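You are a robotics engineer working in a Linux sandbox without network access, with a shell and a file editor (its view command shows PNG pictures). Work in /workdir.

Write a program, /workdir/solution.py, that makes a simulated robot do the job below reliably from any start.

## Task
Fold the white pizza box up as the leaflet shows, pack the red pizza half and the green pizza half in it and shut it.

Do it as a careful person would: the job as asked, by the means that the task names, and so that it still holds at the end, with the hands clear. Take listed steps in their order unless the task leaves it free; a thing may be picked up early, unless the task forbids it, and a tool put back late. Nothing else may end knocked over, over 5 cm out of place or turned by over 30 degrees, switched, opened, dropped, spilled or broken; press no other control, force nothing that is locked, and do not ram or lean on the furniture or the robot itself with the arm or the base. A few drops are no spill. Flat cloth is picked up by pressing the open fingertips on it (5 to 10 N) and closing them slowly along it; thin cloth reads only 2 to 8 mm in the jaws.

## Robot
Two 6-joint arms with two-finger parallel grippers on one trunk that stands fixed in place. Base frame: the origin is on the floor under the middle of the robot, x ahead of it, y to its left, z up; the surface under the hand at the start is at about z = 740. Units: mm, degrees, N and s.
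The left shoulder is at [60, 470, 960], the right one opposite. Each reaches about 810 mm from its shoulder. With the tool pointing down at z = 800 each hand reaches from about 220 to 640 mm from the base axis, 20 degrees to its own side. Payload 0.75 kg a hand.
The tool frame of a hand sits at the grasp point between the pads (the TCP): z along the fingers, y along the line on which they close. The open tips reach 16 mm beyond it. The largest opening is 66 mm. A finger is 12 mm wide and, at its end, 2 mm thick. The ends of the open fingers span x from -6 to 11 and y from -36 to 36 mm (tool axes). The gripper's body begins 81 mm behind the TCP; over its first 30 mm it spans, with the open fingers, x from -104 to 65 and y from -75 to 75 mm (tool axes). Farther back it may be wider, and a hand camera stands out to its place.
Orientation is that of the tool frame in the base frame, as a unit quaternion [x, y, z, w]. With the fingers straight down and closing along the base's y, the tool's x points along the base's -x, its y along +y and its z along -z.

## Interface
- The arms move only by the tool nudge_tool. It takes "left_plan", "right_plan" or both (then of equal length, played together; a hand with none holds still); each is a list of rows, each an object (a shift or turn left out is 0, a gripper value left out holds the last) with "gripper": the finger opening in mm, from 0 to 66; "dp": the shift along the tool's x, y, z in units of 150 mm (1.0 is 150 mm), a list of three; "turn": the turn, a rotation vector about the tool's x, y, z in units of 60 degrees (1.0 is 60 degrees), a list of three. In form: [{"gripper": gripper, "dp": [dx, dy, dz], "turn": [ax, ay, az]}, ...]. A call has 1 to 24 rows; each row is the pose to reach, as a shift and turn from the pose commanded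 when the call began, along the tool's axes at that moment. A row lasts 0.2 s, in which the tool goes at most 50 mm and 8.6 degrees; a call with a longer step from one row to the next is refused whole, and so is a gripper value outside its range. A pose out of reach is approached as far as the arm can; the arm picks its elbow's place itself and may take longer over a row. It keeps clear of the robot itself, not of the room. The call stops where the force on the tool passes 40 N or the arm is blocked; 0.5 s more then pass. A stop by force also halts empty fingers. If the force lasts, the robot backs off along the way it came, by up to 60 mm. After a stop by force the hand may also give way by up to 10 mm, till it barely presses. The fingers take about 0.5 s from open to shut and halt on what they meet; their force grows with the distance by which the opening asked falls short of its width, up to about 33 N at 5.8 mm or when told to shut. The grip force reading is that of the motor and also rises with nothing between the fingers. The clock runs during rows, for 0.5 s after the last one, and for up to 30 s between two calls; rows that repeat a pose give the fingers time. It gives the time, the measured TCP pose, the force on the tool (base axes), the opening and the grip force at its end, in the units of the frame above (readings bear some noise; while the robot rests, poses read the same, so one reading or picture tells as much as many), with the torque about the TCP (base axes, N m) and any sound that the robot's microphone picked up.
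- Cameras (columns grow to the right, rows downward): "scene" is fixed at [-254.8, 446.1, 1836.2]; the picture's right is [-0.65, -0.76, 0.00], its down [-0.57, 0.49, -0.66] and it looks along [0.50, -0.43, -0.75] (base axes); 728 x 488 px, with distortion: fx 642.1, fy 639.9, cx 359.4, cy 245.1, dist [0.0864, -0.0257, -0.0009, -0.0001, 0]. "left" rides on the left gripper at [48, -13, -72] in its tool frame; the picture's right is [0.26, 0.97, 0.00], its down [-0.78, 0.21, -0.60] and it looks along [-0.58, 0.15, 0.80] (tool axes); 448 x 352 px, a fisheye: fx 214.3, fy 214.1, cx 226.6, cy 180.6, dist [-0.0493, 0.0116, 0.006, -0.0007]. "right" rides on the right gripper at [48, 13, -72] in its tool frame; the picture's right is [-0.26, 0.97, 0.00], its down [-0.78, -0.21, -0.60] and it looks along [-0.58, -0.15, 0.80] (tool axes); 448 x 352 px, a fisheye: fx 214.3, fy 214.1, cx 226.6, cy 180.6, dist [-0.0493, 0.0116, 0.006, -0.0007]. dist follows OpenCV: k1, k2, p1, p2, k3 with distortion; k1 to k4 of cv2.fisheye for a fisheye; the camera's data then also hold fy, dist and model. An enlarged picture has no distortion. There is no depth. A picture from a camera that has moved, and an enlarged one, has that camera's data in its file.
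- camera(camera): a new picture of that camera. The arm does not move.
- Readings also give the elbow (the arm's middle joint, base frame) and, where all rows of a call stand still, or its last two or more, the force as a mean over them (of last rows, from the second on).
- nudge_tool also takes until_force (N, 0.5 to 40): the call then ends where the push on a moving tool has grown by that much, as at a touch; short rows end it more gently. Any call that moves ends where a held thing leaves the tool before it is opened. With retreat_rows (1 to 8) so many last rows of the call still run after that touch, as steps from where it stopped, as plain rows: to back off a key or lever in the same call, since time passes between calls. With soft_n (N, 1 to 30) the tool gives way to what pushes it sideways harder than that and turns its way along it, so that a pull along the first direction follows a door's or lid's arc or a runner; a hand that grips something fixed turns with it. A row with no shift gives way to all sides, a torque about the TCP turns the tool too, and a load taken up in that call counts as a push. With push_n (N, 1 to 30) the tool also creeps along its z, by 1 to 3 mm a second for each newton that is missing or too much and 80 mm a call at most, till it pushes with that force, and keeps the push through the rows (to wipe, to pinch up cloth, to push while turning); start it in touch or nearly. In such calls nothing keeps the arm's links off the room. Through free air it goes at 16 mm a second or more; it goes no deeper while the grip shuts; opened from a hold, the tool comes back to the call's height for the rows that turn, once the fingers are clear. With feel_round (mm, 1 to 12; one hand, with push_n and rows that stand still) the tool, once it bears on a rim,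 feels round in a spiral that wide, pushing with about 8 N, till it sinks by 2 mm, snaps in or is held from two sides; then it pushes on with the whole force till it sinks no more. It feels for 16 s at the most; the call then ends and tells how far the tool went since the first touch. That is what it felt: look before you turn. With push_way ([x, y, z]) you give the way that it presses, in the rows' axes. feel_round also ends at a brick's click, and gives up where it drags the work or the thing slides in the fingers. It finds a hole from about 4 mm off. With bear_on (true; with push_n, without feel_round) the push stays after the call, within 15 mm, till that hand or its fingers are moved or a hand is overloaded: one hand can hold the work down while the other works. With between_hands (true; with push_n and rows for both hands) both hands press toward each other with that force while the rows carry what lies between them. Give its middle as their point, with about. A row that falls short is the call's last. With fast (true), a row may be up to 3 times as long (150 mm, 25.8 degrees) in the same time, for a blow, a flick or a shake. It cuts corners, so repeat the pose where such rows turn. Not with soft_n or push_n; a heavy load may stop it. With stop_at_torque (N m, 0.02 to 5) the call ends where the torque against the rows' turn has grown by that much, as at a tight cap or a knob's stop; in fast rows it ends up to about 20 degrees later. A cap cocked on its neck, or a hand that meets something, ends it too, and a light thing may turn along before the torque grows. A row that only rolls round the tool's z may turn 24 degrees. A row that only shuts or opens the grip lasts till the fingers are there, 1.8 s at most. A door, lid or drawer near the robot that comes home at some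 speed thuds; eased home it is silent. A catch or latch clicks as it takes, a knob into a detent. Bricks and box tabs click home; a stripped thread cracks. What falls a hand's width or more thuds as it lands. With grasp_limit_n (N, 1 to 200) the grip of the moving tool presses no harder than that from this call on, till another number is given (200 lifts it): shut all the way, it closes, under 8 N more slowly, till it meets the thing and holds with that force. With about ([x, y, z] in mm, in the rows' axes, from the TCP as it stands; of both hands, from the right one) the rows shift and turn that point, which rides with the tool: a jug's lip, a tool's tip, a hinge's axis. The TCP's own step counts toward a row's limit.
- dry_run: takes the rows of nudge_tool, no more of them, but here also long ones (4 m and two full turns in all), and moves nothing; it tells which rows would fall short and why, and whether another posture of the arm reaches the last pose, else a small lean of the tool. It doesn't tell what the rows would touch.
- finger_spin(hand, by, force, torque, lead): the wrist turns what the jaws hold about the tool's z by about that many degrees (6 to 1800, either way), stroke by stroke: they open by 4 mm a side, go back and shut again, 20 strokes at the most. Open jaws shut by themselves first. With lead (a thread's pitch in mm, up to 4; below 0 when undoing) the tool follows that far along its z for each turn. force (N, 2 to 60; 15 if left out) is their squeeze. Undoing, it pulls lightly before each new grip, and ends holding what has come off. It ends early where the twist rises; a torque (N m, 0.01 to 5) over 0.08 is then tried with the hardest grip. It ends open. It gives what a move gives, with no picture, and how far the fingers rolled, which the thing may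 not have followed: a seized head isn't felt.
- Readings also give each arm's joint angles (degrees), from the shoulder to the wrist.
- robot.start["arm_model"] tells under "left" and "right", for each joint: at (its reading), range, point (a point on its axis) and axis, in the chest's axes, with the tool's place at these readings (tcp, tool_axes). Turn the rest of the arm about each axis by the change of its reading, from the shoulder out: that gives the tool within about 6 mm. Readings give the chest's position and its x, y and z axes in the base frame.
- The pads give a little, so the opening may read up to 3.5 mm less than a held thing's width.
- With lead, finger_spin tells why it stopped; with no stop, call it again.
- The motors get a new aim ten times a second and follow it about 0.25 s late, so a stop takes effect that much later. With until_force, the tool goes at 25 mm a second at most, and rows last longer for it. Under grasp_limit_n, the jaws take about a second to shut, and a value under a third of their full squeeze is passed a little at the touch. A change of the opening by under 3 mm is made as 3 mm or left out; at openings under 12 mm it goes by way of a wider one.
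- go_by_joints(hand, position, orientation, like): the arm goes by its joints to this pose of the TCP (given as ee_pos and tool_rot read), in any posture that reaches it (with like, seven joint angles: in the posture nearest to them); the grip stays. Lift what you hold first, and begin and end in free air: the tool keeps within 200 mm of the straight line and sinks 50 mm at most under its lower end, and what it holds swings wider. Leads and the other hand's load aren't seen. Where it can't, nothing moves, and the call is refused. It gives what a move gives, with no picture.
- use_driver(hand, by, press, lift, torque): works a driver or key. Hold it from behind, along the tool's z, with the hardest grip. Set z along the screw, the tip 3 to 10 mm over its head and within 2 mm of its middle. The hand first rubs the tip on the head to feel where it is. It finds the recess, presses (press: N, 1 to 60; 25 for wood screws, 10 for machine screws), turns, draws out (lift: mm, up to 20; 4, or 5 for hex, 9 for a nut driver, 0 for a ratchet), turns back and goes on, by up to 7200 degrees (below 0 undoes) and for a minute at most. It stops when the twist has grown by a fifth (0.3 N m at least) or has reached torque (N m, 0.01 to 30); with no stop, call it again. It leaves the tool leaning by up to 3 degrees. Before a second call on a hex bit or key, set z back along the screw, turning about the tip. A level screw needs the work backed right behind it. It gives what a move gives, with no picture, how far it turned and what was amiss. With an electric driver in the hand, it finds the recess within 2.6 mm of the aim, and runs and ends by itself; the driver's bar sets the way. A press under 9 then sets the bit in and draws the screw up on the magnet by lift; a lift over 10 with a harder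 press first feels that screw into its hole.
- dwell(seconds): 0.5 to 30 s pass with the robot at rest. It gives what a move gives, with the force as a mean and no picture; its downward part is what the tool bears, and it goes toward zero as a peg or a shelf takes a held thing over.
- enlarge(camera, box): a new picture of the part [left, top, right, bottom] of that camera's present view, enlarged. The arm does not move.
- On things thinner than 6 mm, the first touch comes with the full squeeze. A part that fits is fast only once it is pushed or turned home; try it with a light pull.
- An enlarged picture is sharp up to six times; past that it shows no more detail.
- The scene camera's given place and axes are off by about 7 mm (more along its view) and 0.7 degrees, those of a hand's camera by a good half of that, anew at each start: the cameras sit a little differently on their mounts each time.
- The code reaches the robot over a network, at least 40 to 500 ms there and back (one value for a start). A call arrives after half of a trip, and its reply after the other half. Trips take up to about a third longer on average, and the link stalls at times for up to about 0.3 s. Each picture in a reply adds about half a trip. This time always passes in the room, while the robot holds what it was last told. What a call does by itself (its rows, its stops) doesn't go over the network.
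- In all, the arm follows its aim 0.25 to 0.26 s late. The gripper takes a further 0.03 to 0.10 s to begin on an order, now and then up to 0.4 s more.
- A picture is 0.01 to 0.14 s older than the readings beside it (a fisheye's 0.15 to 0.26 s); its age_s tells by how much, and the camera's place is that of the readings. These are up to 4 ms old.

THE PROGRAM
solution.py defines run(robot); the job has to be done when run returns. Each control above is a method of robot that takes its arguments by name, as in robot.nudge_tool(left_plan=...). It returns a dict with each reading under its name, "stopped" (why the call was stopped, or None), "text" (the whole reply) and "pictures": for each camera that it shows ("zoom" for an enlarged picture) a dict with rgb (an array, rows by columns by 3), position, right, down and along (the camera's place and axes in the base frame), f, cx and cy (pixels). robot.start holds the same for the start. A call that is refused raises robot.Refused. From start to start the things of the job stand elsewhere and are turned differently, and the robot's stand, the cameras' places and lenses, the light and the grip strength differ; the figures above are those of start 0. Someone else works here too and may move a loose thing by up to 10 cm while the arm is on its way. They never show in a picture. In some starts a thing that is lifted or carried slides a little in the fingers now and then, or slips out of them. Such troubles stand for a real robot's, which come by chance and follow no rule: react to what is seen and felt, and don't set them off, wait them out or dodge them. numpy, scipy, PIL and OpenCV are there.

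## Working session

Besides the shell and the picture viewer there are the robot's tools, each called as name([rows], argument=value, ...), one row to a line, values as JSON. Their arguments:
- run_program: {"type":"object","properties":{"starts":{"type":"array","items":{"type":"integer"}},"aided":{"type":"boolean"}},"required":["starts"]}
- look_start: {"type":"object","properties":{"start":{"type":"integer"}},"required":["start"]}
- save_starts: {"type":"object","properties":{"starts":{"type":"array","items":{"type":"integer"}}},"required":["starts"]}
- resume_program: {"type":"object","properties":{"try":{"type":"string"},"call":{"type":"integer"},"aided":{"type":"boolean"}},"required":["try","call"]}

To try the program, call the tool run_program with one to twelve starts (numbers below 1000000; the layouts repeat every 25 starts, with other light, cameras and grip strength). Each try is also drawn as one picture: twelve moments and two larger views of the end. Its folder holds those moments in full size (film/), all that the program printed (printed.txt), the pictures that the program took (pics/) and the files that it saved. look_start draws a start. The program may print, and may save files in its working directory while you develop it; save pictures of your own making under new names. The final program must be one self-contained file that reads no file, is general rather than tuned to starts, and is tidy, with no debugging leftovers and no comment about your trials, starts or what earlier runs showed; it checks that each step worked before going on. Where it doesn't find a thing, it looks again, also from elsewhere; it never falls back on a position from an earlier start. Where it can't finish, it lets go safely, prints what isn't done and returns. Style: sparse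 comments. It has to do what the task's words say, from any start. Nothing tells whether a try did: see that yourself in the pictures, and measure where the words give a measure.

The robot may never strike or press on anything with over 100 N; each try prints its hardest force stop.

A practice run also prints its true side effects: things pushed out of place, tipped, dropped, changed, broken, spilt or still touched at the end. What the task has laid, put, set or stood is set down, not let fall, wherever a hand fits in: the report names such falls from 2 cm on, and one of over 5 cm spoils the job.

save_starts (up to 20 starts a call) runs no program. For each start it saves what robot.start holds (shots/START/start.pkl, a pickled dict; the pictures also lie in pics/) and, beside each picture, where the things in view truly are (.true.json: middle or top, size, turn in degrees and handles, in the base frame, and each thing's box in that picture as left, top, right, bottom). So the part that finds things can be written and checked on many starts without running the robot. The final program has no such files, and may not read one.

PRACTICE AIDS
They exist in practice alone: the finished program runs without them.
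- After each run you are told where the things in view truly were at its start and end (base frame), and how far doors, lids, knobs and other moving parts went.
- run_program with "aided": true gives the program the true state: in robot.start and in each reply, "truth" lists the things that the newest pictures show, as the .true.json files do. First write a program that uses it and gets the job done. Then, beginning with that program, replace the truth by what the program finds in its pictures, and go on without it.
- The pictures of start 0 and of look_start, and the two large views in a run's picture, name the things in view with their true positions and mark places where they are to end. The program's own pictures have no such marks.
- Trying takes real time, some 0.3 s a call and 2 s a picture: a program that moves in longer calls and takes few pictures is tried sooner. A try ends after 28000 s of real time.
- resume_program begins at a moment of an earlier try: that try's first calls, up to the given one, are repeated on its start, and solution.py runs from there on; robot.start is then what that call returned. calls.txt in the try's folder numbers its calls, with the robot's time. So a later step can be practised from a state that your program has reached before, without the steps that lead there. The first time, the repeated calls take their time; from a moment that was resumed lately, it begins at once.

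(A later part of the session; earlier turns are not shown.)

```bash
cd /workdir && cat dev/eyes.py dev/hands.py dev/pack.py
```

```text
def lifted(arm, T, height):
    """A pose raised to a height, and drawn in toward the shoulder if the arm is too short for that."""
    T = shifted(T, UP * max(0.0, TABLE + height - apply(T, TIP)[2]))
    while not arm.spans(T):
        T = shifted(T, 5 * unit((arm.points[1] - T[:3, 3]) * [1, 1, 0]))
    return T


def crossing(arm, A, B):
    """Poses from A to B that roll the hand the way its wrist allows."""
    home = np.arctan2(*(arm.points[0] - B[:3, 3])[1::-1])
    rolls = [(np.arctan2(T[0, 1], -T[1, 1]) - home + np.pi) % (2 * np.pi) - np.pi for T in (A, B)]
    poses = []
    for t in (.25, .5, .75):
        roll, between = home + (1 - t) * rolls[0] + t * rolls[1], (1 - t) * A + t * B
        poses.append(lifted(arm, tool_at(apply(between, TIP), frame(between[:3, 2], [np.sin(roll), -np.cos(roll), 0])), 0))
    return poses + [B]


class Eyes:
    """Keeps track of where the box and the pizza halves are."""

    SWEEP = (-20, 110, -140, -20)       # the y of the places from which a thing is searched for

    def __init__(self, robot):
        self.bot = Robot(robot)
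        self.left, self.right = self.bot.left, self.bot.right
        self.box = Box(planar(380, 0, 0))
        self.edge, self.board, self.halves, self.locked, self.doubted = 0, 0, {}, {}, None

    def at(self, *point):
        return apply(self.box.pose, point)

    def lookout(self, x, y, height, lean=5):
        return {arm: tool_at([x, y + 125 * arm.side, TABLE + height], tilted((lean, -14 * arm.side), (0, 1, 0)))
                for arm in (self.left, self.right)}

    def hover(self, targets, grip=None, height=75.0):
        """Takes hands up and across till they stand over their poses, clear of the box."""
        height = max(height, self.box.points()[:, 2].max() - TABLE + 25)
        rise = max(TABLE + height - apply(arm.goal, TIP)[2] for arm in targets)
        if rise > 0:
            self.bot.move({arm: lifted(arm, shifted(arm.goal, rise * UP * (arm.goal[2, 3] < TABLE + 120)), height) for arm in targets})
        self.bot.move({arm: crossing(arm, arm.goal, lifted(arm, T, height)) for arm, T in targets.items()}, grip, rest=1)

    def withdraw(self, targets):
        """Takes both hands up to these poses, also after a move that was broken off."""
        self.left.trim = self.right.trim = np.zeros(3)
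        for attempt in range(8):
            try:
                if attempt:
                    self.bot.take_stock()
                    self.bot.move({arm: shifted(arm.goal, [15 * (arm.goal[0, 3] < 330), 15 * arm.side, 25]) for arm in targets})
                if attempt < 2 or min(arm.tip[2] for arm in targets) < TABLE + 150:
                    self.hover(targets)
                    self.bot.move(targets, dict.fromkeys(targets, 66), rest=2)
                if self.bot.astray:
                    for arm, T in targets.items():
                        self.bot.swing(arm, T)
                    self.bot.astray = False
                    self.bot.move(targets, dict.fromkeys(targets, 66), rest=2)
                return
            except Retry as reason:
                print(f'withdrawing: {reason}')
        raise Failed('the hands do not come clear')

    def pictures(self, *place, **options):
        self.withdraw(self.lookout(*place))
        return [hand_view(self.bot, arm, **options) for arm in (self.left, self.right)]

    def survey(self):
        """Finds the flat blank, calibrates the arms on it and finds where the table and the pizza's board begin."""
        for y in self.SWEEP:
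            views = self.pictures(350, y, 330, slack=(15, 4)) + [scene_view(self.bot)]
            self.box = find_box(self.box, views, 300, 66)
            for view, span in zip(views, (9, 9, 2)):
                aim_camera(self.box, view, span)
            fit = fit_box(self.box, views, {'shift': 20, 'turn': 5})
            with suppress(Retry):
                if fit.share()[0] > .5 and calibrate(self.bot, self.box):
                    break
        else:
            raise Failed('no flat box was found')
        self.look([self.box])
        self.edge = near_edge(self.pictures(290, self.SWEEP[0], 300, 0), 'wood', 0)
        for y in self.SWEEP:
            self.board = near_edge(self.pictures(430, y, 240, 38), 'board', 8)
            if self.board:
                return
        raise Failed('the board with the pizza was not found')

    def look(self, guesses, worked=()):
        """Reads the box's place and shape from above, most closely on the side that was worked on."""
        middle = [{'L': 10, 'R': -65}.get(worked[0][-1] if worked else '', -40), -45, 0]
        for wide in self.SWEEP:
            x, y, _ = aimed = apply(guesses[0].pose, middle)
            views = self.pictures(np.clip(x, 280, 420), np.clip(y, -140, 140), 215)
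            reading = read_box(guesses, views, worked, self.locked, 130)
            if not reading.sound:
                reading = read_box(guesses, self.pictures(340, wide, 330), worked, self.locked, 300)
            elif abs(apply(reading.box.pose, middle) - aimed)[0] < 35:
                self.box = reading.box
                return reading.views
            if reading.sound:
                guesses = [reading.box] + [Box(reading.box.pose, guess.angles) for guess in guesses[-2:]]
        raise Failed('the box is not to be seen')

    def look_for_halves(self, views):
        """Finds both halves, first in these pictures of the box and then from farther places."""
        x = min(self.board - 40, 480)
        places = [(x, self.SWEEP[0], 240, 38)] + [(a, y, 300, lean) for y in self.SWEEP[:3] for a, lean in ((x, 30), (300, 0))]
        for place in [None] + places:
            more = self.pictures(*place) if place else []
            found = {name: find_half(name, views + more, self.box) for name in ('red', 'green')}
            if all(half and (place or half.packed(self.box)) for half in found.values()):
                self.halves = found
                return
        raise Failed(f'the {" and the ".join(name for name in found if not found[name])} half is not to be seen')

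    def glance(self, views):
        """A reading of close pictures, which show only a part of the box."""
        reading = Reading(self.box, views, self.locked)
        if reading.share < .6:
            return max(reading, Reading(slide_box(self.box, views), views, self.locked), key=lambda r: r.score)
        return reading

    def confirm(self, *arms):
        """Breaks the step off if the box has moved, unless a look from above has just refuted that.

        A single hand's close view also trims that hand's place, across its fingers, for the rest of the step.
        """
        reading = self.glance([hand_view(self.bot, arm) for arm in arms])
        off = gap(self.box.pose, reading.box.pose)
        if reading.count > 40 and (reading.share < .3 or np.linalg.norm(off[:2]) > 7 or abs(off[5]) > 4):
            if self.doubted is None or abs(gap(self.doubted, self.box.pose)).max() > 7:
                self.doubted = self.box.pose
                raise Moved('the box has moved')
        elif len(arms) == 1 and reading.share > .45:
            arm, across = arms[0], unit(arms[0].true[:3, 1] * [1, 1, 0])
            arm.trim = arm.trim - (apply(reading.box.pose @ inv(self.box.pose), arm.tip) - arm.tip) @ across * across


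# ---------------------------------------------------------------- handling card
STAND = np.array([(182, y, 835) for y in range(-400, 401, 10)])     # the front edge of the robot's stand


def clearance(arm, T, points):
    """How near the hand's body comes to any of the points."""
    local = apply(inv(T), points)
    return min(np.linalg.norm(np.maximum(0, np.maximum(part.min(0) - local, local - part.max(0))), axis=1).min()
               for part in hand_parts(0, arm.side)[2:])


def facing(box, lean, x):
    """Tool axes with the fingers leaning by these angles toward the box's X and Y, and the tool's x along about x."""
    z = unit([np.tan(np.radians(lean[0])), np.tan(np.radians(lean[1])), -1])
    return box.pose[:3, :3] @ frame(z, np.cross(z, [*x, 0]))


def tip_at(point, R, finger=0.0):
    """The tool's pose with the lowest corner of the shut tips, or of one finger's inner face, at a point."""
    corners = block((-1.4, 8.2), [finger] if finger else (-2, 2), [16.5]) @ R.T
    weights = np.exp(-corners[:, 2] * 2)
    low = weights @ corners / weights.sum()
    return pose(point - [low[0], low[1], corners[:, 2].min()], R)


class Crease:
    """A place on a crease: where its panel's outer face lies at each angle."""

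    def __init__(self, box, name, along=0.0):
        parent, (x, y), (u, v), _ = PANELS[name]
        T, self.name = box.panels()[parent], name
        self.origin = apply(T, [x if u else along, y if v else along, 0])
        self.flat, self.inside = T[:3, :3] @ [u, v, 0], T[:3, 2]

    def out(self, angle):
        return cosd(angle) * self.flat + sind(angle) * self.inside

    def at(self, angle, radius, off=0.0):
        return self.origin + radius * self.out(angle) - (CARD / 2 + off) * self.out(angle + 90)

    def outer(self, R, width):
        """Where along the tool's y the finger is that stands farther out on the flat panel."""
        return np.sign(R[:, 1] @ self.flat) * width / 2


class Hands(Eyes):
    """The ways in which the two hands work on card."""

    holder = None

    def pin(self, worker, start, width, spot, lean, force=20.0, height=CARD):
        """Pins the box down with one hand's shut fingertips and brings the other hand to its start."""
        holder = self.bot.other(worker)
        T = tip_at(self.at(*spot, height), facing(self.box, lean, (0, -holder.side)))
        self.hover({holder: T, worker: start}, {holder: 0, worker: width})
        self.confirm(holder, worker)
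        self.bot.reach({holder: shifted(T, 10 * UP)})
        self.holder = holder, T, force
        self.bot.move({holder: [T, (T, -force * UP)]}, step=5)
        self.bot.reach({worker: start}, rest=1)
        self.confirm(worker)

    def release(self):
        arm, self.holder = self.holder[0], None
        worker = self.bot.other(arm)
        self.bot.move({arm: [arm.goal, shifted(arm.goal, 12 * UP)], worker: worker.goal}, step=8)

    def work(self, arm, path, **options):
        """A move of one hand while the other pins the box and takes up half of the push."""
        path = [p if isinstance(p, tuple) else (p, np.zeros(3)) for p in path]
        holder, T, force = self.holder
        self.bot.move({arm: path, holder: [(T, -.5 * push * [1, 1, 0] - force * UP) for _, push in path]}, **options)

    def scoop(self, arm, crease, length, R, upto=31):
        """Lifts a flat panel's edge by friction till its crease keeps a bend, or breaks the step off."""
        # The hand is twisted a little, so that the fingertip's lowest corner meets the edge first.
        way = np.sign(np.cross(UP, R[:, 2]) @ crease.flat) * UP
        if not any(self.lift_edge(arm, crease, length, rot(way * np.radians(twist)) @ R, upto) for twist in (3, 6, 1)):
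            raise Retry('the edge did not come up')

    def lift_edge(self, arm, crease, length, R, upto, push=16.0):
        out, finger, edge = crease.flat, crease.outer(R, arm.width), crease.at(0, length)

        def beside(x, z):
            return tip_at(edge + x * out + z * UP, R, finger)

        def where():
            return (apply(arm.true, TIP + [0, finger, 0]) - edge) @ np.c_[out, UP]

        self.bot.reach({arm: beside(4, 12)}, within=2)
        self.work(arm, [beside(4, 0), (beside(4, 0), -7 * UP), (beside(-2, 0), -7 * out - 9 * UP)]
                  + [(beside(-1, 0), -push * out - down * UP) for down in (9, 8, 7, 6, 5, 4)], step=5)
        before, risen = np.minimum(where(), (0, 1.5)), 0
        path = [(beside(-1, 0), -push * out - down * UP) for down in (3, 2, 1)]
        for angle in range(4, 65, 4):
            path.append((beside(length * (cosd(angle) - 1) - 1, length * sind(angle)), -push * out + 2 * UP))
            if angle < 24 or angle % 8:
                continue
            self.work(arm, path, step=2)
            path, (x, z) = [], where()
            if before[0] - x - length + np.sqrt(max(length ** 2 - z ** 2, 0)) > 7:
                break
            risen = np.degrees(np.arcsin(min(1, (z - before[1]) / length)))
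            if risen > upto:
                break
        self.work(arm, [beside(0, z), beside(10, z)])
        return risen > upto - 7

    def turn_up(self, arm, crease, length, R, start, upto, width):
        """Gets behind a panel's raised edge, turns it over its crease and holds it there till the fold has set."""
        out = crease.flat

        def behind(angle, opening):
            depth = np.interp(angle, (35, 65), (min(10, length * sind(start)), 10))
            point = crease.at(angle, length) - depth * crease.out(max(angle, 80))
            push = 4 * crease.out(angle + 90) - max(0, 16 - angle / 4.5) * crease.out(angle)
            return tip_at(point, R, crease.outer(R, opening)), push

        outside, touch = (tip_at(crease.at(0, r), R, crease.outer(R, 66)) for r in (length + 5, length * cosd(start)))
        self.bot.reach({arm: shifted(outside, 8 * UP)}, within=2)
        if start < 45:
            self.work(arm, [outside, (outside, -5 * UP), (touch, -8 * out - 5 * UP), (touch, -14 * out - 3 * UP)], step=5)
        self.work(arm, [behind(a, 66) for a in np.linspace(min(start + 5, 60), 70, 9)], step=4)
        # The opening narrows about the standing tool, so that the working finger never backs off.
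        self.work(arm, [(arm.goal, arm.push)], grip={arm: width}, rest=2)
        reached = np.degrees(np.arctan2(length * sind(70) - 10, length * cosd(70) - 33 + width / 2))
        extra = np.zeros(3)
        for leg in np.split(np.linspace(reached + 8, upto, 9), 3):
            extra += np.clip(.5 * gap(arm.true, arm.goal)[:3] @ out, -2, 3) * out
            self.work(arm, [(T, push + extra) for T, push in (behind(a, width) for a in leg)], step=6)
        T, push = arm.goal, arm.push
        for extra in range(2, 21, 2):
            if gap(arm.true, T)[:3] @ crease.out(upto + 90) < 1 or arm.force[2] > 26:
                break
            self.work(arm, [(T, push + extra * crease.out(upto + 90))], rest=6)
        self.bot.call('dwell', seconds=5)
        away = shifted(T, (upto < 120) * 25 * out)
        self.work(arm, [away, shifted(away, 10 * UP), shifted(away, 50 * UP)])

    def fold_panel(self, arm, name, along, length, R, upto, width, spot, lean, force):
        """Folds a panel up off the table while the other hand pins its neighbour at a spot."""
        crease, start = Crease(self.box, name, along), self.box.angles[name]
        self.pin(arm, tip_at(crease.at(0, length + 5) + 15 * UP, R, crease.outer(R, 66)), 66, spot, lean, force)
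        if start < 10:
            self.scoop(arm, crease, length, R)
            start = 14
        self.turn_up(arm, Crease(self.box, name, along + 10 * arm.side * (name != 'flap')), length, R, start, upto, width)

    def drag(self, target):
        """Drags the flat blank by the friction of both hands' fingertips."""
        paths = {}
        for arm, y in ((self.left, 90), (self.right, -190)):
            nearest = min(apply(T, [0, y, 0])[0] for T in (self.box.pose, target))
            points = [apply(blend(self.box.pose, target, t), (np.clip(305 - nearest, 0, 60), y, CARD)) for t in np.linspace(0, 1, 5)]
            for lean in (20, 12, 4, 30):
                poses = [tip_at(point, tilted((5, -lean * arm.side), (arm.side, 0, 0))) for point in points]
                if arm.follows(poses, 22):
                    break
            push = 4 * unit(points[-1] - points[0]) - 10 * UP
            paths[arm] = [poses[0], (poses[0], -10 * UP)] + [(T, push) for T in poses]
        self.hover({arm: path[0] for arm, path in paths.items()}, dict.fromkeys(paths, 0))
        self.confirm(self.left, self.right)
        self.bot.reach({arm: shifted(path[0], 10 * UP) for arm, path in paths.items()})
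        self.bot.move(paths, step=8, rest=1)
        for _ in range(3):
            lags = {arm: (apply(arm.goal, TIP) - arm.tip) * [1, 1, 0] for arm in paths}
            if max(map(np.linalg.norm, lags.values())) < 2:
                break
            self.bot.move({arm: (arm.goal, arm.push + np.clip(.6 * lag, -3, 3)) for arm, lag in lags.items()}, rest=1)
        self.bot.move({arm: [(arm.goal, -10 * UP), arm.goal, shifted(arm.goal, 15 * UP)] for arm in paths}, step=8)

    def holds(self):
        """Hands and their poses for taking the box by a standing wall, the best first."""
        if self.locked:
            yield self.left, tool_at(self.at(0, 65.5, 22), facing(self.box, (5, -2), (-1, 0)))
        for lean, (name, sign), arm in product((15, 0, 30, 42), (('sideL', 1), ('sideR', -1)), (self.left, self.right)):
            angle = self.box.angles[name]
            if angle > 60:
                R = facing(self.box, (sign * (angle - 90), -arm.side * lean), (0, arm.side))
                yield arm, tool_at(Crease(self.box, name).at(angle, 28, -1.5), R)

    def carry(self, target):
        """Takes the box by a standing wall and slides it to a new place, or half the way there."""
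        obstacles = np.vstack([self.box.points(), STAND])
        for share, (arm, T) in product((1, .5), self.holds()):
            end = blend(self.box.pose, target, share) @ inv(self.box.pose) @ T
            if clearance(arm, T, obstacles) > 8 and arm.follows([shifted(T, 45 * UP), T, end]):
                break
        else:
            raise Failed('the box is out of reach')
        self.hover({arm: T}, {arm: 30})
        self.bot.reach({arm: shifted(T, 45 * UP)}, rest=1)
        self.confirm(arm)
        self.bot.reach({arm: T})
        self.bot.move({arm: T}, {arm: 0}, rest=4)
        try:
            self.bot.reach({arm: end}, step=10)
        finally:
            self.bot.move({arm: arm.goal}, {arm: 30}, rest=3)


# ---------------------------------------------------------------- packing
CARRY = 57.0                                                        # a carried half's height over the table
SLOT = 35.0                                                         # how far from the box's middle the first half lies
GRIP = 20


def dip(R):
    """How far the lowest corner of the open fingers lies under the middle between their tips."""
    return -((block((-1.4, 8.2), (-33, 33), [16.5]) - TIP) @ R.T)[:, 2].min()


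class Packing(Hands):
    def ways(self, half, placed):
        """Ways for a half to a place in the box, as its poses, by way of various points beside the box."""
        start, end = (shifted(T, (TABLE + CARRY - T[2, 3]) * UP) for T in (half.pose, placed))
        start[2, 3] = max(start[2, 3], half.pose[2, 3] + 10)
        vias = [blend(start, end, .5)] + [pose(self.at(x, y, CARRY), blend(start, end, turned)[:3, :3])
                                          for x in (100, 150) for y in (-15, 15, 45) for turned in (.3, .6, .8, 1)]
        return [[half.pose, start] + [blend(A, B, t) for A, B in ((start, via), (via, end)) for t in (.25, .5, .75, 1)] + [placed]
                for via in vias]

    def plan(self, half, x):
        """The hand, its grip on the half and the half's way, with the hand as upright as its reach allows."""
        card = self.box.points()[::3]
        obstacles = np.vstack([card, STAND] + [other.outline() for other in self.halves.values() if other is not half])
        tall = card[card[:, 2] > TABLE + CARRY - 4]
        least, best = np.inf, None
        for lean, arm, turn in product(range(0, 31, 3), (self.left, self.right), (0, 180)):
            R = facing(self.box, (-6, -arm.side * lean), (0, arm.side))
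            level = self.box.pose @ small([x, -2, CARD, 0, 0, turn])
            grip = inv(level) @ tool_at(self.at(x, -arm.side * lean / 9 - 2, CARD + dip(R)), R)
            # Beside the near wall the hand leans away from it, so that the half comes down on its inner edge.
            tilt = 6 * (x < 0)
            placed = self.box.pose @ small([x, -2, CARD + 25 * sind(tilt), 0, tilt, 0]) @ small([0, 0, 0, 0, 0, turn])
            for way in self.ways(half, placed) if arm.spans(half.pose @ grip) and lean < least else []:
                poses = [T @ grip for T in way]
                if all(map(arm.spans, poses)):
                    room = min([clearance(arm, T, obstacles) for T in poses]
                               + [np.linalg.norm(tall[:, :2] - T[:2, 3], axis=1).min(initial=99) - 50 for T in way[2:-1]])
                    length = sum(np.linalg.norm(gap(A, B)) for A, B in zip(way, way[1:]))
                    cost = lean + 4 * max(0, 14 - room) + length / 30 + abs(gap(way[5], placed)[5]) / 8
                    if cost < least and arm.follows(poses):
                        least, best = cost, (arm, grip, way)
        return best

    def plan_nearer(self, half):
        """A slanting grip and a short way that bring a half which lies too far off into better reach."""
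        card, spare = self.box.points(), gap(self.box.pose, half.pose)[0] - 150
        styles = product(range(20, 53, 2), range(0, 11, 2), (0, 5, 10, 15), (self.left, self.right))
        for lean, aside, twist, arm in sorted(styles, key=lambda s: s[0] + max(0, s[0] - 44) + s[1] ** 2 / 2 + s[2] ** 2 / 4):
            out = unit((half.pose[:3, 3] - arm.points[1]) * [1, 1, 0])
            axis = half.pose[:3, 1] * np.sign(half.pose[:3, 1] @ out)
            off = np.degrees(np.arcsin(np.cross(axis, out)[2]))
            turn = rot(UP * np.radians(np.clip(off, -twist, twist)))
            along = turn @ axis
            R = rot(along * np.radians(aside * np.sign(off))) @ frame(sind(lean) * along - cosd(lean) * UP, np.cross(UP, along))
            middle = apply(half.pose, [-25, 0, dip(R)]) + 25 * turn @ half.pose[:3, 0] + lean / 12 * axis
            grip = inv(half.pose) @ tool_at(middle, R)
            for nearer, most in ((34, 25), (34, 15), (22, 25), (22, 15), (34, 0)) * int(arm.spans(half.pose @ grip)):
                turned = rot(UP * np.radians(np.clip(off, -most, most))) @ half.pose[:3, :3]
                end = pose(half.pose[:3, 3] - [min(nearer, spare), 0, 0], turned)
                way = [half.pose, shifted(half.pose, 18 * UP), shifted(end, 18 * UP), end]
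                if clearance(arm, end @ grip, card) > 10 and arm.follows([T @ grip for T in way], 15):
                    return arm, grip, way
        raise Failed(f'no hand reaches the {half.name} half')

    def sight(self, arm, half):
        """The half's pose as the camera of the hand over it shows it."""
        seen = copy(half).fit([hand_view(self.bot, arm)], self.box)
        if seen.share < .5:
            raise Moved(f'the {half.name} half is not where it was')
        return seen.pose

    def aim(self, arm, held, placed):
        """Where to take a held half, given how far it has slid in the fingers and the box has shifted under it."""
        view = hand_view(self.bot, arm)
        seen = copy(held).fit([view], self.box, 6, 10)
        slid = (inv(held.pose) @ seen.pose)[:3, 3] * [0, 1, 1] * (seen.share > .5)
        view.hide([np.vstack([seen.outline(), seen.outline() - 16 * UP])], 8)
        reading = self.glance([view])
        close = abs(gap(self.box.pose, reading.box.pose)).max() < 25
        if reading.count > 40 and (reading.share < .3 or reading.share > .6 and not close):
            raise Moved('the box has moved')
        if reading.count > 30 and reading.share > .6 and close:
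            placed = reading.box.pose @ inv(self.box.pose) @ placed
        return placed @ pose(-slid * (abs(slid) > 3), np.eye(3))

    def pack(self, half, x):
        direct = self.plan(half, x)
        arm, grip, way = direct or self.plan_nearer(half)
        other = self.bot.other(arm)
        self.hover({other: self.lookout(330, -130 * arm.side, 200)[other]})
        self.hover({arm: half.pose @ grip}, {arm: 66})
        self.bot.reach({arm: shifted(half.pose @ grip, 45 * UP)}, rest=1)
        moved = self.sight(arm, half) @ inv(half.pose)
        way[:2] = moved @ way[0], moved @ way[1]
        self.bot.reach({arm: shifted(way[0] @ grip, 22 * UP)})
        self.bot.move({arm: way[0] @ grip}, step=6)
        if arm.tip[2] > apply(arm.goal, TIP)[2] + 10:
            raise Retry('a finger came down on it')
        self.bot.reach({arm: arm.goal})
        self.bot.move({arm: (arm.goal, -3 * UP)}, rest=2)
        try:
            self.bot.move({arm: (arm.goal, arm.push)}, {arm: 0}, rest=6, grasp_limit_n=GRIP)
            if not 42 < arm.width < 54:
                raise Retry('the fingers did not close on it')
            self.bot.carrying = True
            # The stretched arm hangs low, so its height is made good before the half crosses the wall.
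            beside = max([1] + [k for k, T in enumerate(way[:-1]) if abs(gap(self.box.pose, T)[:2]).max() > 135])
            self.bot.reach({arm: [T @ grip for T in way[1:beside + 1]]}, within=3, step=20)
            self.bot.move({arm: [T @ grip for T in way[beside:-1]]}, rest=1)
            if arm.width < 40:
                raise Retry('it slipped out')
            T = (self.aim(arm, Half(half.name, arm.true @ inv(grip)), way[-1]) if direct else way[-1]) @ grip
            self.bot.reach({arm: shifted(T, 18 * UP)}, step=12)
            self.bot.move({arm: [T, (T, -2 * UP)]}, step=4, rest=1)
        except Retry:
            # A half that is still held up high is taken back, not let fall.
            if self.bot.carrying and arm.width > 40 and arm.tip[2] > TABLE + 25:
                self.bot.move({arm: [T @ grip for T in way[1::-1]]}, step=10, rest=1)
            raise
        finally:
            self.bot.carrying = False
            self.bot.move({arm: arm.goal}, {arm: min(66, max(arm.width, 48) + 5)}, rest=3, grasp_limit_n=200)
        self.bot.move({arm: shifted(arm.goal, 25 * UP)}, step=6)

    def shift_aside(self, half):
        """Pushes a half toward the far side wall, to make room for the fingers that bring the other."""
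        arm, now = self.left, inv(self.box.pose) @ half.pose
        R, behind = facing(self.box, (21, -2), (-1, 0)), 25.0 if now[0, 0] > 0 else 21.0
        start, end = (tip_at(self.at(x - behind - 9, y, CARD + 4), R) for x, y in ((now[0, 3] - 12, now[1, 3]), (SLOT, -2)))
        self.hover({arm: start}, {arm: 40})
        self.bot.reach({arm: shifted(start, 45 * UP)}, rest=1)
        self.confirm(arm)
        self.bot.reach({arm: start})
        self.bot.reach({arm: end}, step=3)
        self.bot.move({arm: shifted(end, -5 * self.box.pose[:3, 0])})
```

```bash
cd /workdir && cat runs/084_start411/printed.txt | tr ';' '\n' | cut -c1-110 | head -40; echo; cat runs/084_start424/printed.txt | tr ';' '\n' | cut -c1-110 | head -40
```

```text
first [ 2. -2. -0.] gauge [2. 0. 0.] box 364 41 -12 near 373 edge 172 board 500 (502)
5 place  
 8 sideL =78 
 10 place  
 13 sideR =94 fearR=-37 bearR=-39 
 16 bearR =93 
 19 fearR =91 
 21 place  
 24 sideL =93 fearL=-40 bearL=-40 
 27 bearL sideL=86 =91 
 30 fearL =90 
    stop 328 fold_front:1550 row 3 (left hand): the held thing left the tool
 the co
34 front =90 top=90 inner=90 c2  !top:81>90 inner:98>90
 36 top =90 c2 
 38 place  
 41 wingL =101 
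 43 place  
    stop 452 turn_up:1244<fold_panel:1253<fold_wing:1575 row 6 (right hand): the held thing left the tool
 the c
46 wingR =83 
    stop 478 turn_up:1244<fold_panel:1253<fold_wing:1575 row 5 (right hand): the held thing left the tool
 the c
49 wingR =89 
 52 flap =53 
 55 back =41 
 57 place  
 60 red  [ 6. -2. -0.] 
 62 aside  [35. -1. -0.] 
 65 green  s0.57 [34. -1. -0.] [-37.  -0.   0.] 
 68 lid back=90 =93 flap=84 wingL=90  !wingL:100>90
 The box is folded, packed and shut.

first [-7. -8.  1.] gauge [-0.  6.  1.] box 383 104 -8 near 371 edge 200 board 520 (522)
5 place  [ 5. 10. -2.] 
 8 sideL =94 fearL=-42 bearL=-41 
 10 place  
 13 sideR =94 fearR=-37 bearR=-34 
 16 bearR sideR=86 =93 
 19 fearR =93 
 22 bearL =91 
 25 fearL =91 
 29 front =90 top=90 inner=90 c2  !top:80>90 inner:99>90
 31 top =90 c2 
 33 place  
 36 wingL =99 
    stop 390 turn_up:1244<fold_panel:1253<fold_wing:1575 row 7 (right hand): the held thing left the tool
 the c
39 wingR =88 
 42 flap =55 
 45 wingR =92 
 48 back =44 
 50 place  
 53 red  [ 5. -2. -1.] 
 55 aside  [36.  0. -1.] 
 57 green  [36.  0. -1.] [ 222.    8. -116.] 
 60 green  [36.  0. -1.] [-36.  -2. 179.] 
 63 lid back=87 =97 flap=84 wingL=90  !wingL:99>90
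 The box is folded, packed and shut.
```

```bash
cd /workdir && ./mk @084_start411/38 @084_start424/33 WAIT=True
```

```text
084_start411 call 378 clock 627.1 [['378', '627.5', 's', 'camera']]
084_start424 call 324 clock 540.9 [['324', '541.2', 's', 'camera']]
```

resume_program(try="084_start411", call=378, aided=true)

```text
start 411: the program ran to its end; ended at 1234 s after 319 calls; force stops 0; side effects: none; picture: runs/085_start411/film.png
truly, at the start (base frame, mm): white pizza box middle [363.0, 42.0, 741.0], turned 168.0 degrees; red pizza half middle [560.0, 48.0, 756.0], turned 89.0 degrees; white pizza box inside top [363.0, 40.0, 743.0], turned 168.0 degrees; green pizza half middle [558.0, -42.0, 756.0], turned -91.0 degrees; white pizza box inner wall middle [393.0, 182.0, 741.0], turned to 0.0 degrees (shut 90.0, open 0.0); white pizza box wall top middle [388.0, 157.0, 741.0], turned to -0.0 degrees (shut 90.0, open 0.0); white pizza box front wall middle [383.0, 132.0, 741.0], turned to -0.0 degrees (shut 90.0, open 0.0); white pizza box right front ear middle [286.0, 155.0, 741.0], turned to -0.0 degrees (shut 90.0, open 0.0); white pizza box left front ear middle [480.0, 113.0, 741.0], turned to -0.0 degrees (shut 90.0, open 0.0); white pizza box lid middle [326.0, -132.0, 741.0], turned to -0.0 degrees (shut 90.0, open 0.0); white pizza box right side middle [266.0, 63.0, 741.0], turned to -0.0 degrees (shut 90.0, open 0.0); white pizza box back wall middle [344.0, -48.0, 741.0], turned to -0.0 degrees (shut 90.0, open 0.0); white pizza box left lid wing middle [412.0, -154.0, 741.0], turned to 0.0 degrees (shut 90.0, open 0.0); white pizza box right lid wing middle [238.0, -116.0, 741.0], turned to 0.0 degrees (shut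 90.0, open 0.0); white pizza box lid flap middle [309.0, -212.0, 741.0], turned to 0.0 degrees (shut 90.0, open 0.0); white pizza box left back ear middle [441.0, -68.0, 741.0], turned to 0.0 degrees (shut 90.0, open 0.0)
truly, at the end (base frame, mm): white pizza box middle [329.0, 7.0, 741.0], turned 179.0 degrees; white pizza box inside top [329.0, 6.0, 743.0], turned 179.0 degrees; white pizza box wall top middle [330.0, 73.0, 787.0], turned to 88.6 degrees (shut 90.0, open 0.0); white pizza box lid flap middle [330.0, 65.0, 770.0], turned to 87.1 degrees (shut 90.0, open 0.0); white pizza box right front ear middle [282.0, 74.0, 764.0], turned to 89.6 degrees (shut 90.0, open 0.0); white pizza box lid middle [329.0, 0.0, 787.0], turned to 92.3 degrees (shut 90.0, open 0.0); white pizza box front wall middle [330.0, 77.0, 764.0], turned to 89.3 degrees (shut 90.0, open 0.0); white pizza box inner wall middle [330.0, 70.0, 764.0], turned to 90.5 degrees (shut 90.0, open 0.0); white pizza box right lid wing middle [258.0, 4.0, 770.0], turned to 90.9 degrees (shut 90.0, open 0.0); white pizza box right side middle [253.0, 8.0, 764.0], turned to 89.1 degrees (shut 90.0, open 0.0); white pizza box back wall middle [328.0, -63.0, 764.0], turned to 87.2 degrees (shut 90.0, open 0.0); white pizza box left side middle [405.0, 6.0, 764.0], turned to 91.5 degrees (shut 90.0, open 0.0); parasol canopy middle [348.0, -435.0, 760.0], turned -90.0 degrees; toy serving board middle [559.0, 0.0, 744.0], turned -91.0 degrees; parasol pole middle [493.0, -460.0, 806.0], turned -90.0 degrees; peg strip middle [493.0, -460.0, 748.0], turned 90.0 degrees
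truly, parts that move: white pizza box inner wall turns from 90 (shut) to 0 (open) degrees: 0 at the start, -0.4 to 109.3 on the way, 90.5 at the end; white pizza box wall top turns from 90 (shut) to 0 (open) degrees: -0 at the start, -0 to 98.4 on the way, 88.6 at the end; white pizza box front wall turns from 90 (shut) to 0 (open) degrees: -0 at the start, -0 to 90 on the way, 89.3 at the end; white pizza box right front ear turns from 90 (shut) to 0 (open) degrees: -0 at the start, -68.3 to 156.8 on the way, 89.6 at the end; white pizza box left front ear turns from 90 (shut) to 0 (open) degrees: -0 at the start, -73.5 to 154.3 on the way, 89.6 at the end; white pizza box lid turns from 90 (shut) to 0 (open) degrees: -0 at the start, -0.2 to 92.3 on the way, 92.3 at the end; white pizza box right side turns from 90 (shut) to 0 (open) degrees: -0 at the start, -0 to 157.5 on the way, 89.1 at the end; white pizza box back wall turns from 90 (shut) to 0 (open) degrees: -0 at the start, -0.6 to 90.6 on the way, 87.2 at the end
resume 38 627.1 627.5
41 wingL =84 [ 5. -2. -2.] ; 44 wingL =102 ; 46 place  ; 49 wingR =82 ;    stop 495 turn_up:1244<fold_panel:1253<fold_wing:1576 row 5 (right hand): the held thing left the tool; the c
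52 wingR =91 ; 55 flap =52 ; 58 back =43 ; 60 place  ; 63 red  [ 5. -4. -1.] ; 65 aside  [35. -4. -0.] ; 68 green  [35. -3.  0.] [-37.   1.  -0.] ; 71 lid back=87 =95 flap=84 wingL=90  !wingL:102>90; The box is folded, packed and shut.
[]
```

resume_program(try="084_start424", call=324, aided=true)

```text
start 424: the program ran to its end; ended at 1206 s after 367 calls; force stops 0; side effects: none; picture: runs/086_start424/film.png
truly, at the start (base frame, mm): white pizza box middle [384.0, 98.0, 741.0], turned 171.0 degrees; red pizza half middle [582.0, 103.0, 756.0], turned 91.0 degrees; white pizza box inside top [383.0, 97.0, 743.0], turned 171.0 degrees; green pizza half middle [584.0, 13.0, 756.0], turned -89.0 degrees; white pizza box lid middle [357.0, -78.0, 741.0], turned to -0.0 degrees (shut 90.0, open 0.0); white pizza box right lid wing middle [269.0, -67.0, 741.0], turned to 0.0 degrees (shut 90.0, open 0.0); white pizza box lid flap middle [344.0, -159.0, 741.0], turned to 0.0 degrees (shut 90.0, open 0.0); white pizza box back wall middle [370.0, 8.0, 741.0], turned to -0.0 degrees (shut 90.0, open 0.0); white pizza box left lid wing middle [444.0, -94.0, 741.0], turned to 0.0 degrees (shut 90.0, open 0.0); white pizza box right back ear middle [272.0, 23.0, 741.0], turned to 0.0 degrees (shut 90.0, open 0.0); white pizza box left back ear middle [468.0, -7.0, 741.0], turned to 0.0 degrees (shut 90.0, open 0.0); white pizza box inner wall middle [405.0, 240.0, 741.0], turned to 0.0 degrees (shut 90.0, open 0.0); white pizza box wall top middle [401.0, 215.0, 741.0], turned to -0.0 degrees (shut 90.0, open 0.0); white pizza box front wall middle [398.0, 189.0, 741.0], turned to -0.0 degrees (shut 90.0, open 0.0); white pizza box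 right side middle [286.0, 113.0, 741.0], turned to -0.0 degrees (shut 90.0, open 0.0); white pizza box right front ear middle [300.0, 207.0, 741.0], turned to -0.0 degrees (shut 90.0, open 0.0)
truly, at the end (base frame, mm): white pizza box middle [331.0, 5.0, 741.0], turned 179.0 degrees; white pizza box inside top [331.0, 4.0, 743.0], turned 179.0 degrees; white pizza box wall top middle [333.0, 71.0, 787.0], turned to 89.0 degrees (shut 90.0, open 0.0); white pizza box right front ear middle [285.0, 73.0, 764.0], turned to 89.6 degrees (shut 90.0, open 0.0); white pizza box lid flap middle [333.0, 63.0, 768.0], turned to 86.7 degrees (shut 90.0, open 0.0); white pizza box lid middle [331.0, -2.0, 786.0], turned to 92.8 degrees (shut 90.0, open 0.0); white pizza box front wall middle [333.0, 75.0, 764.0], turned to 89.3 degrees (shut 90.0, open 0.0); white pizza box inner wall middle [333.0, 68.0, 764.0], turned to 90.1 degrees (shut 90.0, open 0.0); white pizza box right lid wing middle [259.0, 3.0, 770.0], turned to 90.5 degrees (shut 90.0, open 0.0); white pizza box right side middle [254.0, 7.0, 764.0], turned to 89.1 degrees (shut 90.0, open 0.0); white pizza box back wall middle [329.0, -65.0, 764.0], turned to 87.2 degrees (shut 90.0, open 0.0); white pizza box left side middle [407.0, 4.0, 764.0], turned to 91.6 degrees (shut 90.0, open 0.0); parasol canopy middle [398.0, -435.0, 760.0], turned -90.0 degrees; toy serving board middle [582.0, 42.0, 744.0], turned -88.0 degrees; parasol pole middle [543.0, -460.0, 806.0], turned -90.0 degrees; peg strip middle [543.0, -460.0, 748.0], turned 90.0 degrees
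truly, parts that move: white pizza box lid turns from 90 (shut) to 0 (open) degrees: -0 at the start, -0.1 to 92.8 on the way, 92.8 at the end; white pizza box right lid wing turns from 90 (shut) to 0 (open) degrees: 0 at the start, 0 to 154.4 on the way, 90.5 at the end; white pizza box lid flap turns from 90 (shut) to 0 (open) degrees: 0 at the start, 0 to 101.7 on the way, 86.7 at the end; white pizza box back wall turns from 90 (shut) to 0 (open) degrees: -0 at the start, -0.6 to 90.6 on the way, 87.2 at the end; white pizza box left lid wing turns from 90 (shut) to 0 (open) degrees: 0 at the start, 0 to 161.3 on the way, 95.2 at the end; white pizza box right back ear turns from 90 (shut) to 0 (open) degrees: 0 at the start, -68.3 to 156.5 on the way, 89.3 at the end; white pizza box left back ear turns from 90 (shut) to 0 (open) degrees: 0 at the start, -75.3 to 153.9 on the way, 89.5 at the end; white pizza box inner wall turns from 90 (shut) to 0 (open) degrees: 0 at the start, -1.4 to 109.5 on the way, 90.1 at the end
resume 33 540.9 541.2
36 wingL =85 ; wingL: the box has moved
39 wingL =85 ; 42 wingL =95 ; 45 wingR =86 ; 48 wingR =92 ; 51 flap =53 ; 54 back =41 ; 56 place  ; 59 red  s0.57 [ 7. -1. -1.] ; 61 aside  [38. -1. -1.]  ![-3.3  0.8  0.4]; 63 green  s0.53 [36. -2. -1.] [ 222.   11. -114.] ; 66 green  [38. -1. -1.] [ -34.   -5. -180.]  ![-3.4  0.8  0.1]; 69 lid back=87 =97 flap=84 wingL=90 [ 5.  0. -1.]  !lid:93>97; The box is folded, packed and shut.
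[]
```

```bash
cd /workdir && for f in runs/0[78]*/printed.txt; do echo -n "$(basename $(dirname $f)): "; tr ';' '\n' < $f | grep -oE "[0-9]+ wing[LR] [^!]*" | sed -E 's/^[0-9]+ //; s/\[.*\]//; s/ +/ /g' | tr '\n' '|'; echo; done | grep wing | cut -c1-150
```

```text
075_start300: wingL =93 |wingR =89 |
075_start304: wingL =92 |wingR =90 |
075_start310: wingL =91 |wingR =89 |
075_start312: wingL =93 |wingR =88 |
075_start319: wingL =93 |wingR =89 |
075_start323: wingL =89 |wingR =89 |
081_start314: wingL =88 |wingL =96 |wingR =85 |wingR =94 |
081_start315: wingL =97 |wingR =90 |
081_start316: wingL =90 |wingR =86 |wingR =93 |
081_start318: wingL =91 |wingR =89 |
081_start320: wingL =96 |wingR =87 |wingR =91 |
081_start321: wingL =91 |wingR =87 |wingR =92 |
084_start405: wingL =90 |wingR =87 |wingR =90 |
084_start409: wingL =94 |wingR =81 |wingR =95 |
084_start410: wingL =99 |wingR =86 |wingR =92 |
084_start411: wingL =101 |wingR =83 |wingR =89 |
084_start415: wingL =98 |wingR =82 |wingR =92 |
084_start416: wingL =89 |wingR =88 |wingR =91 |
084_start417: wingL =93 |wingR =86 |wingR =88 |
084_start422: wingL =87 |wingL =95 |wingR =85 |wingR =92 |
084_start424: wingL =99 |wingR =88 |wingR =92 |
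085_start411: wingL =84 |wingL =102 |wingR =82 |wingR =91 |
086_start424: wingL =85 |wingL =85 |wingL =95 |wingR =86 |wingR =92 |
```

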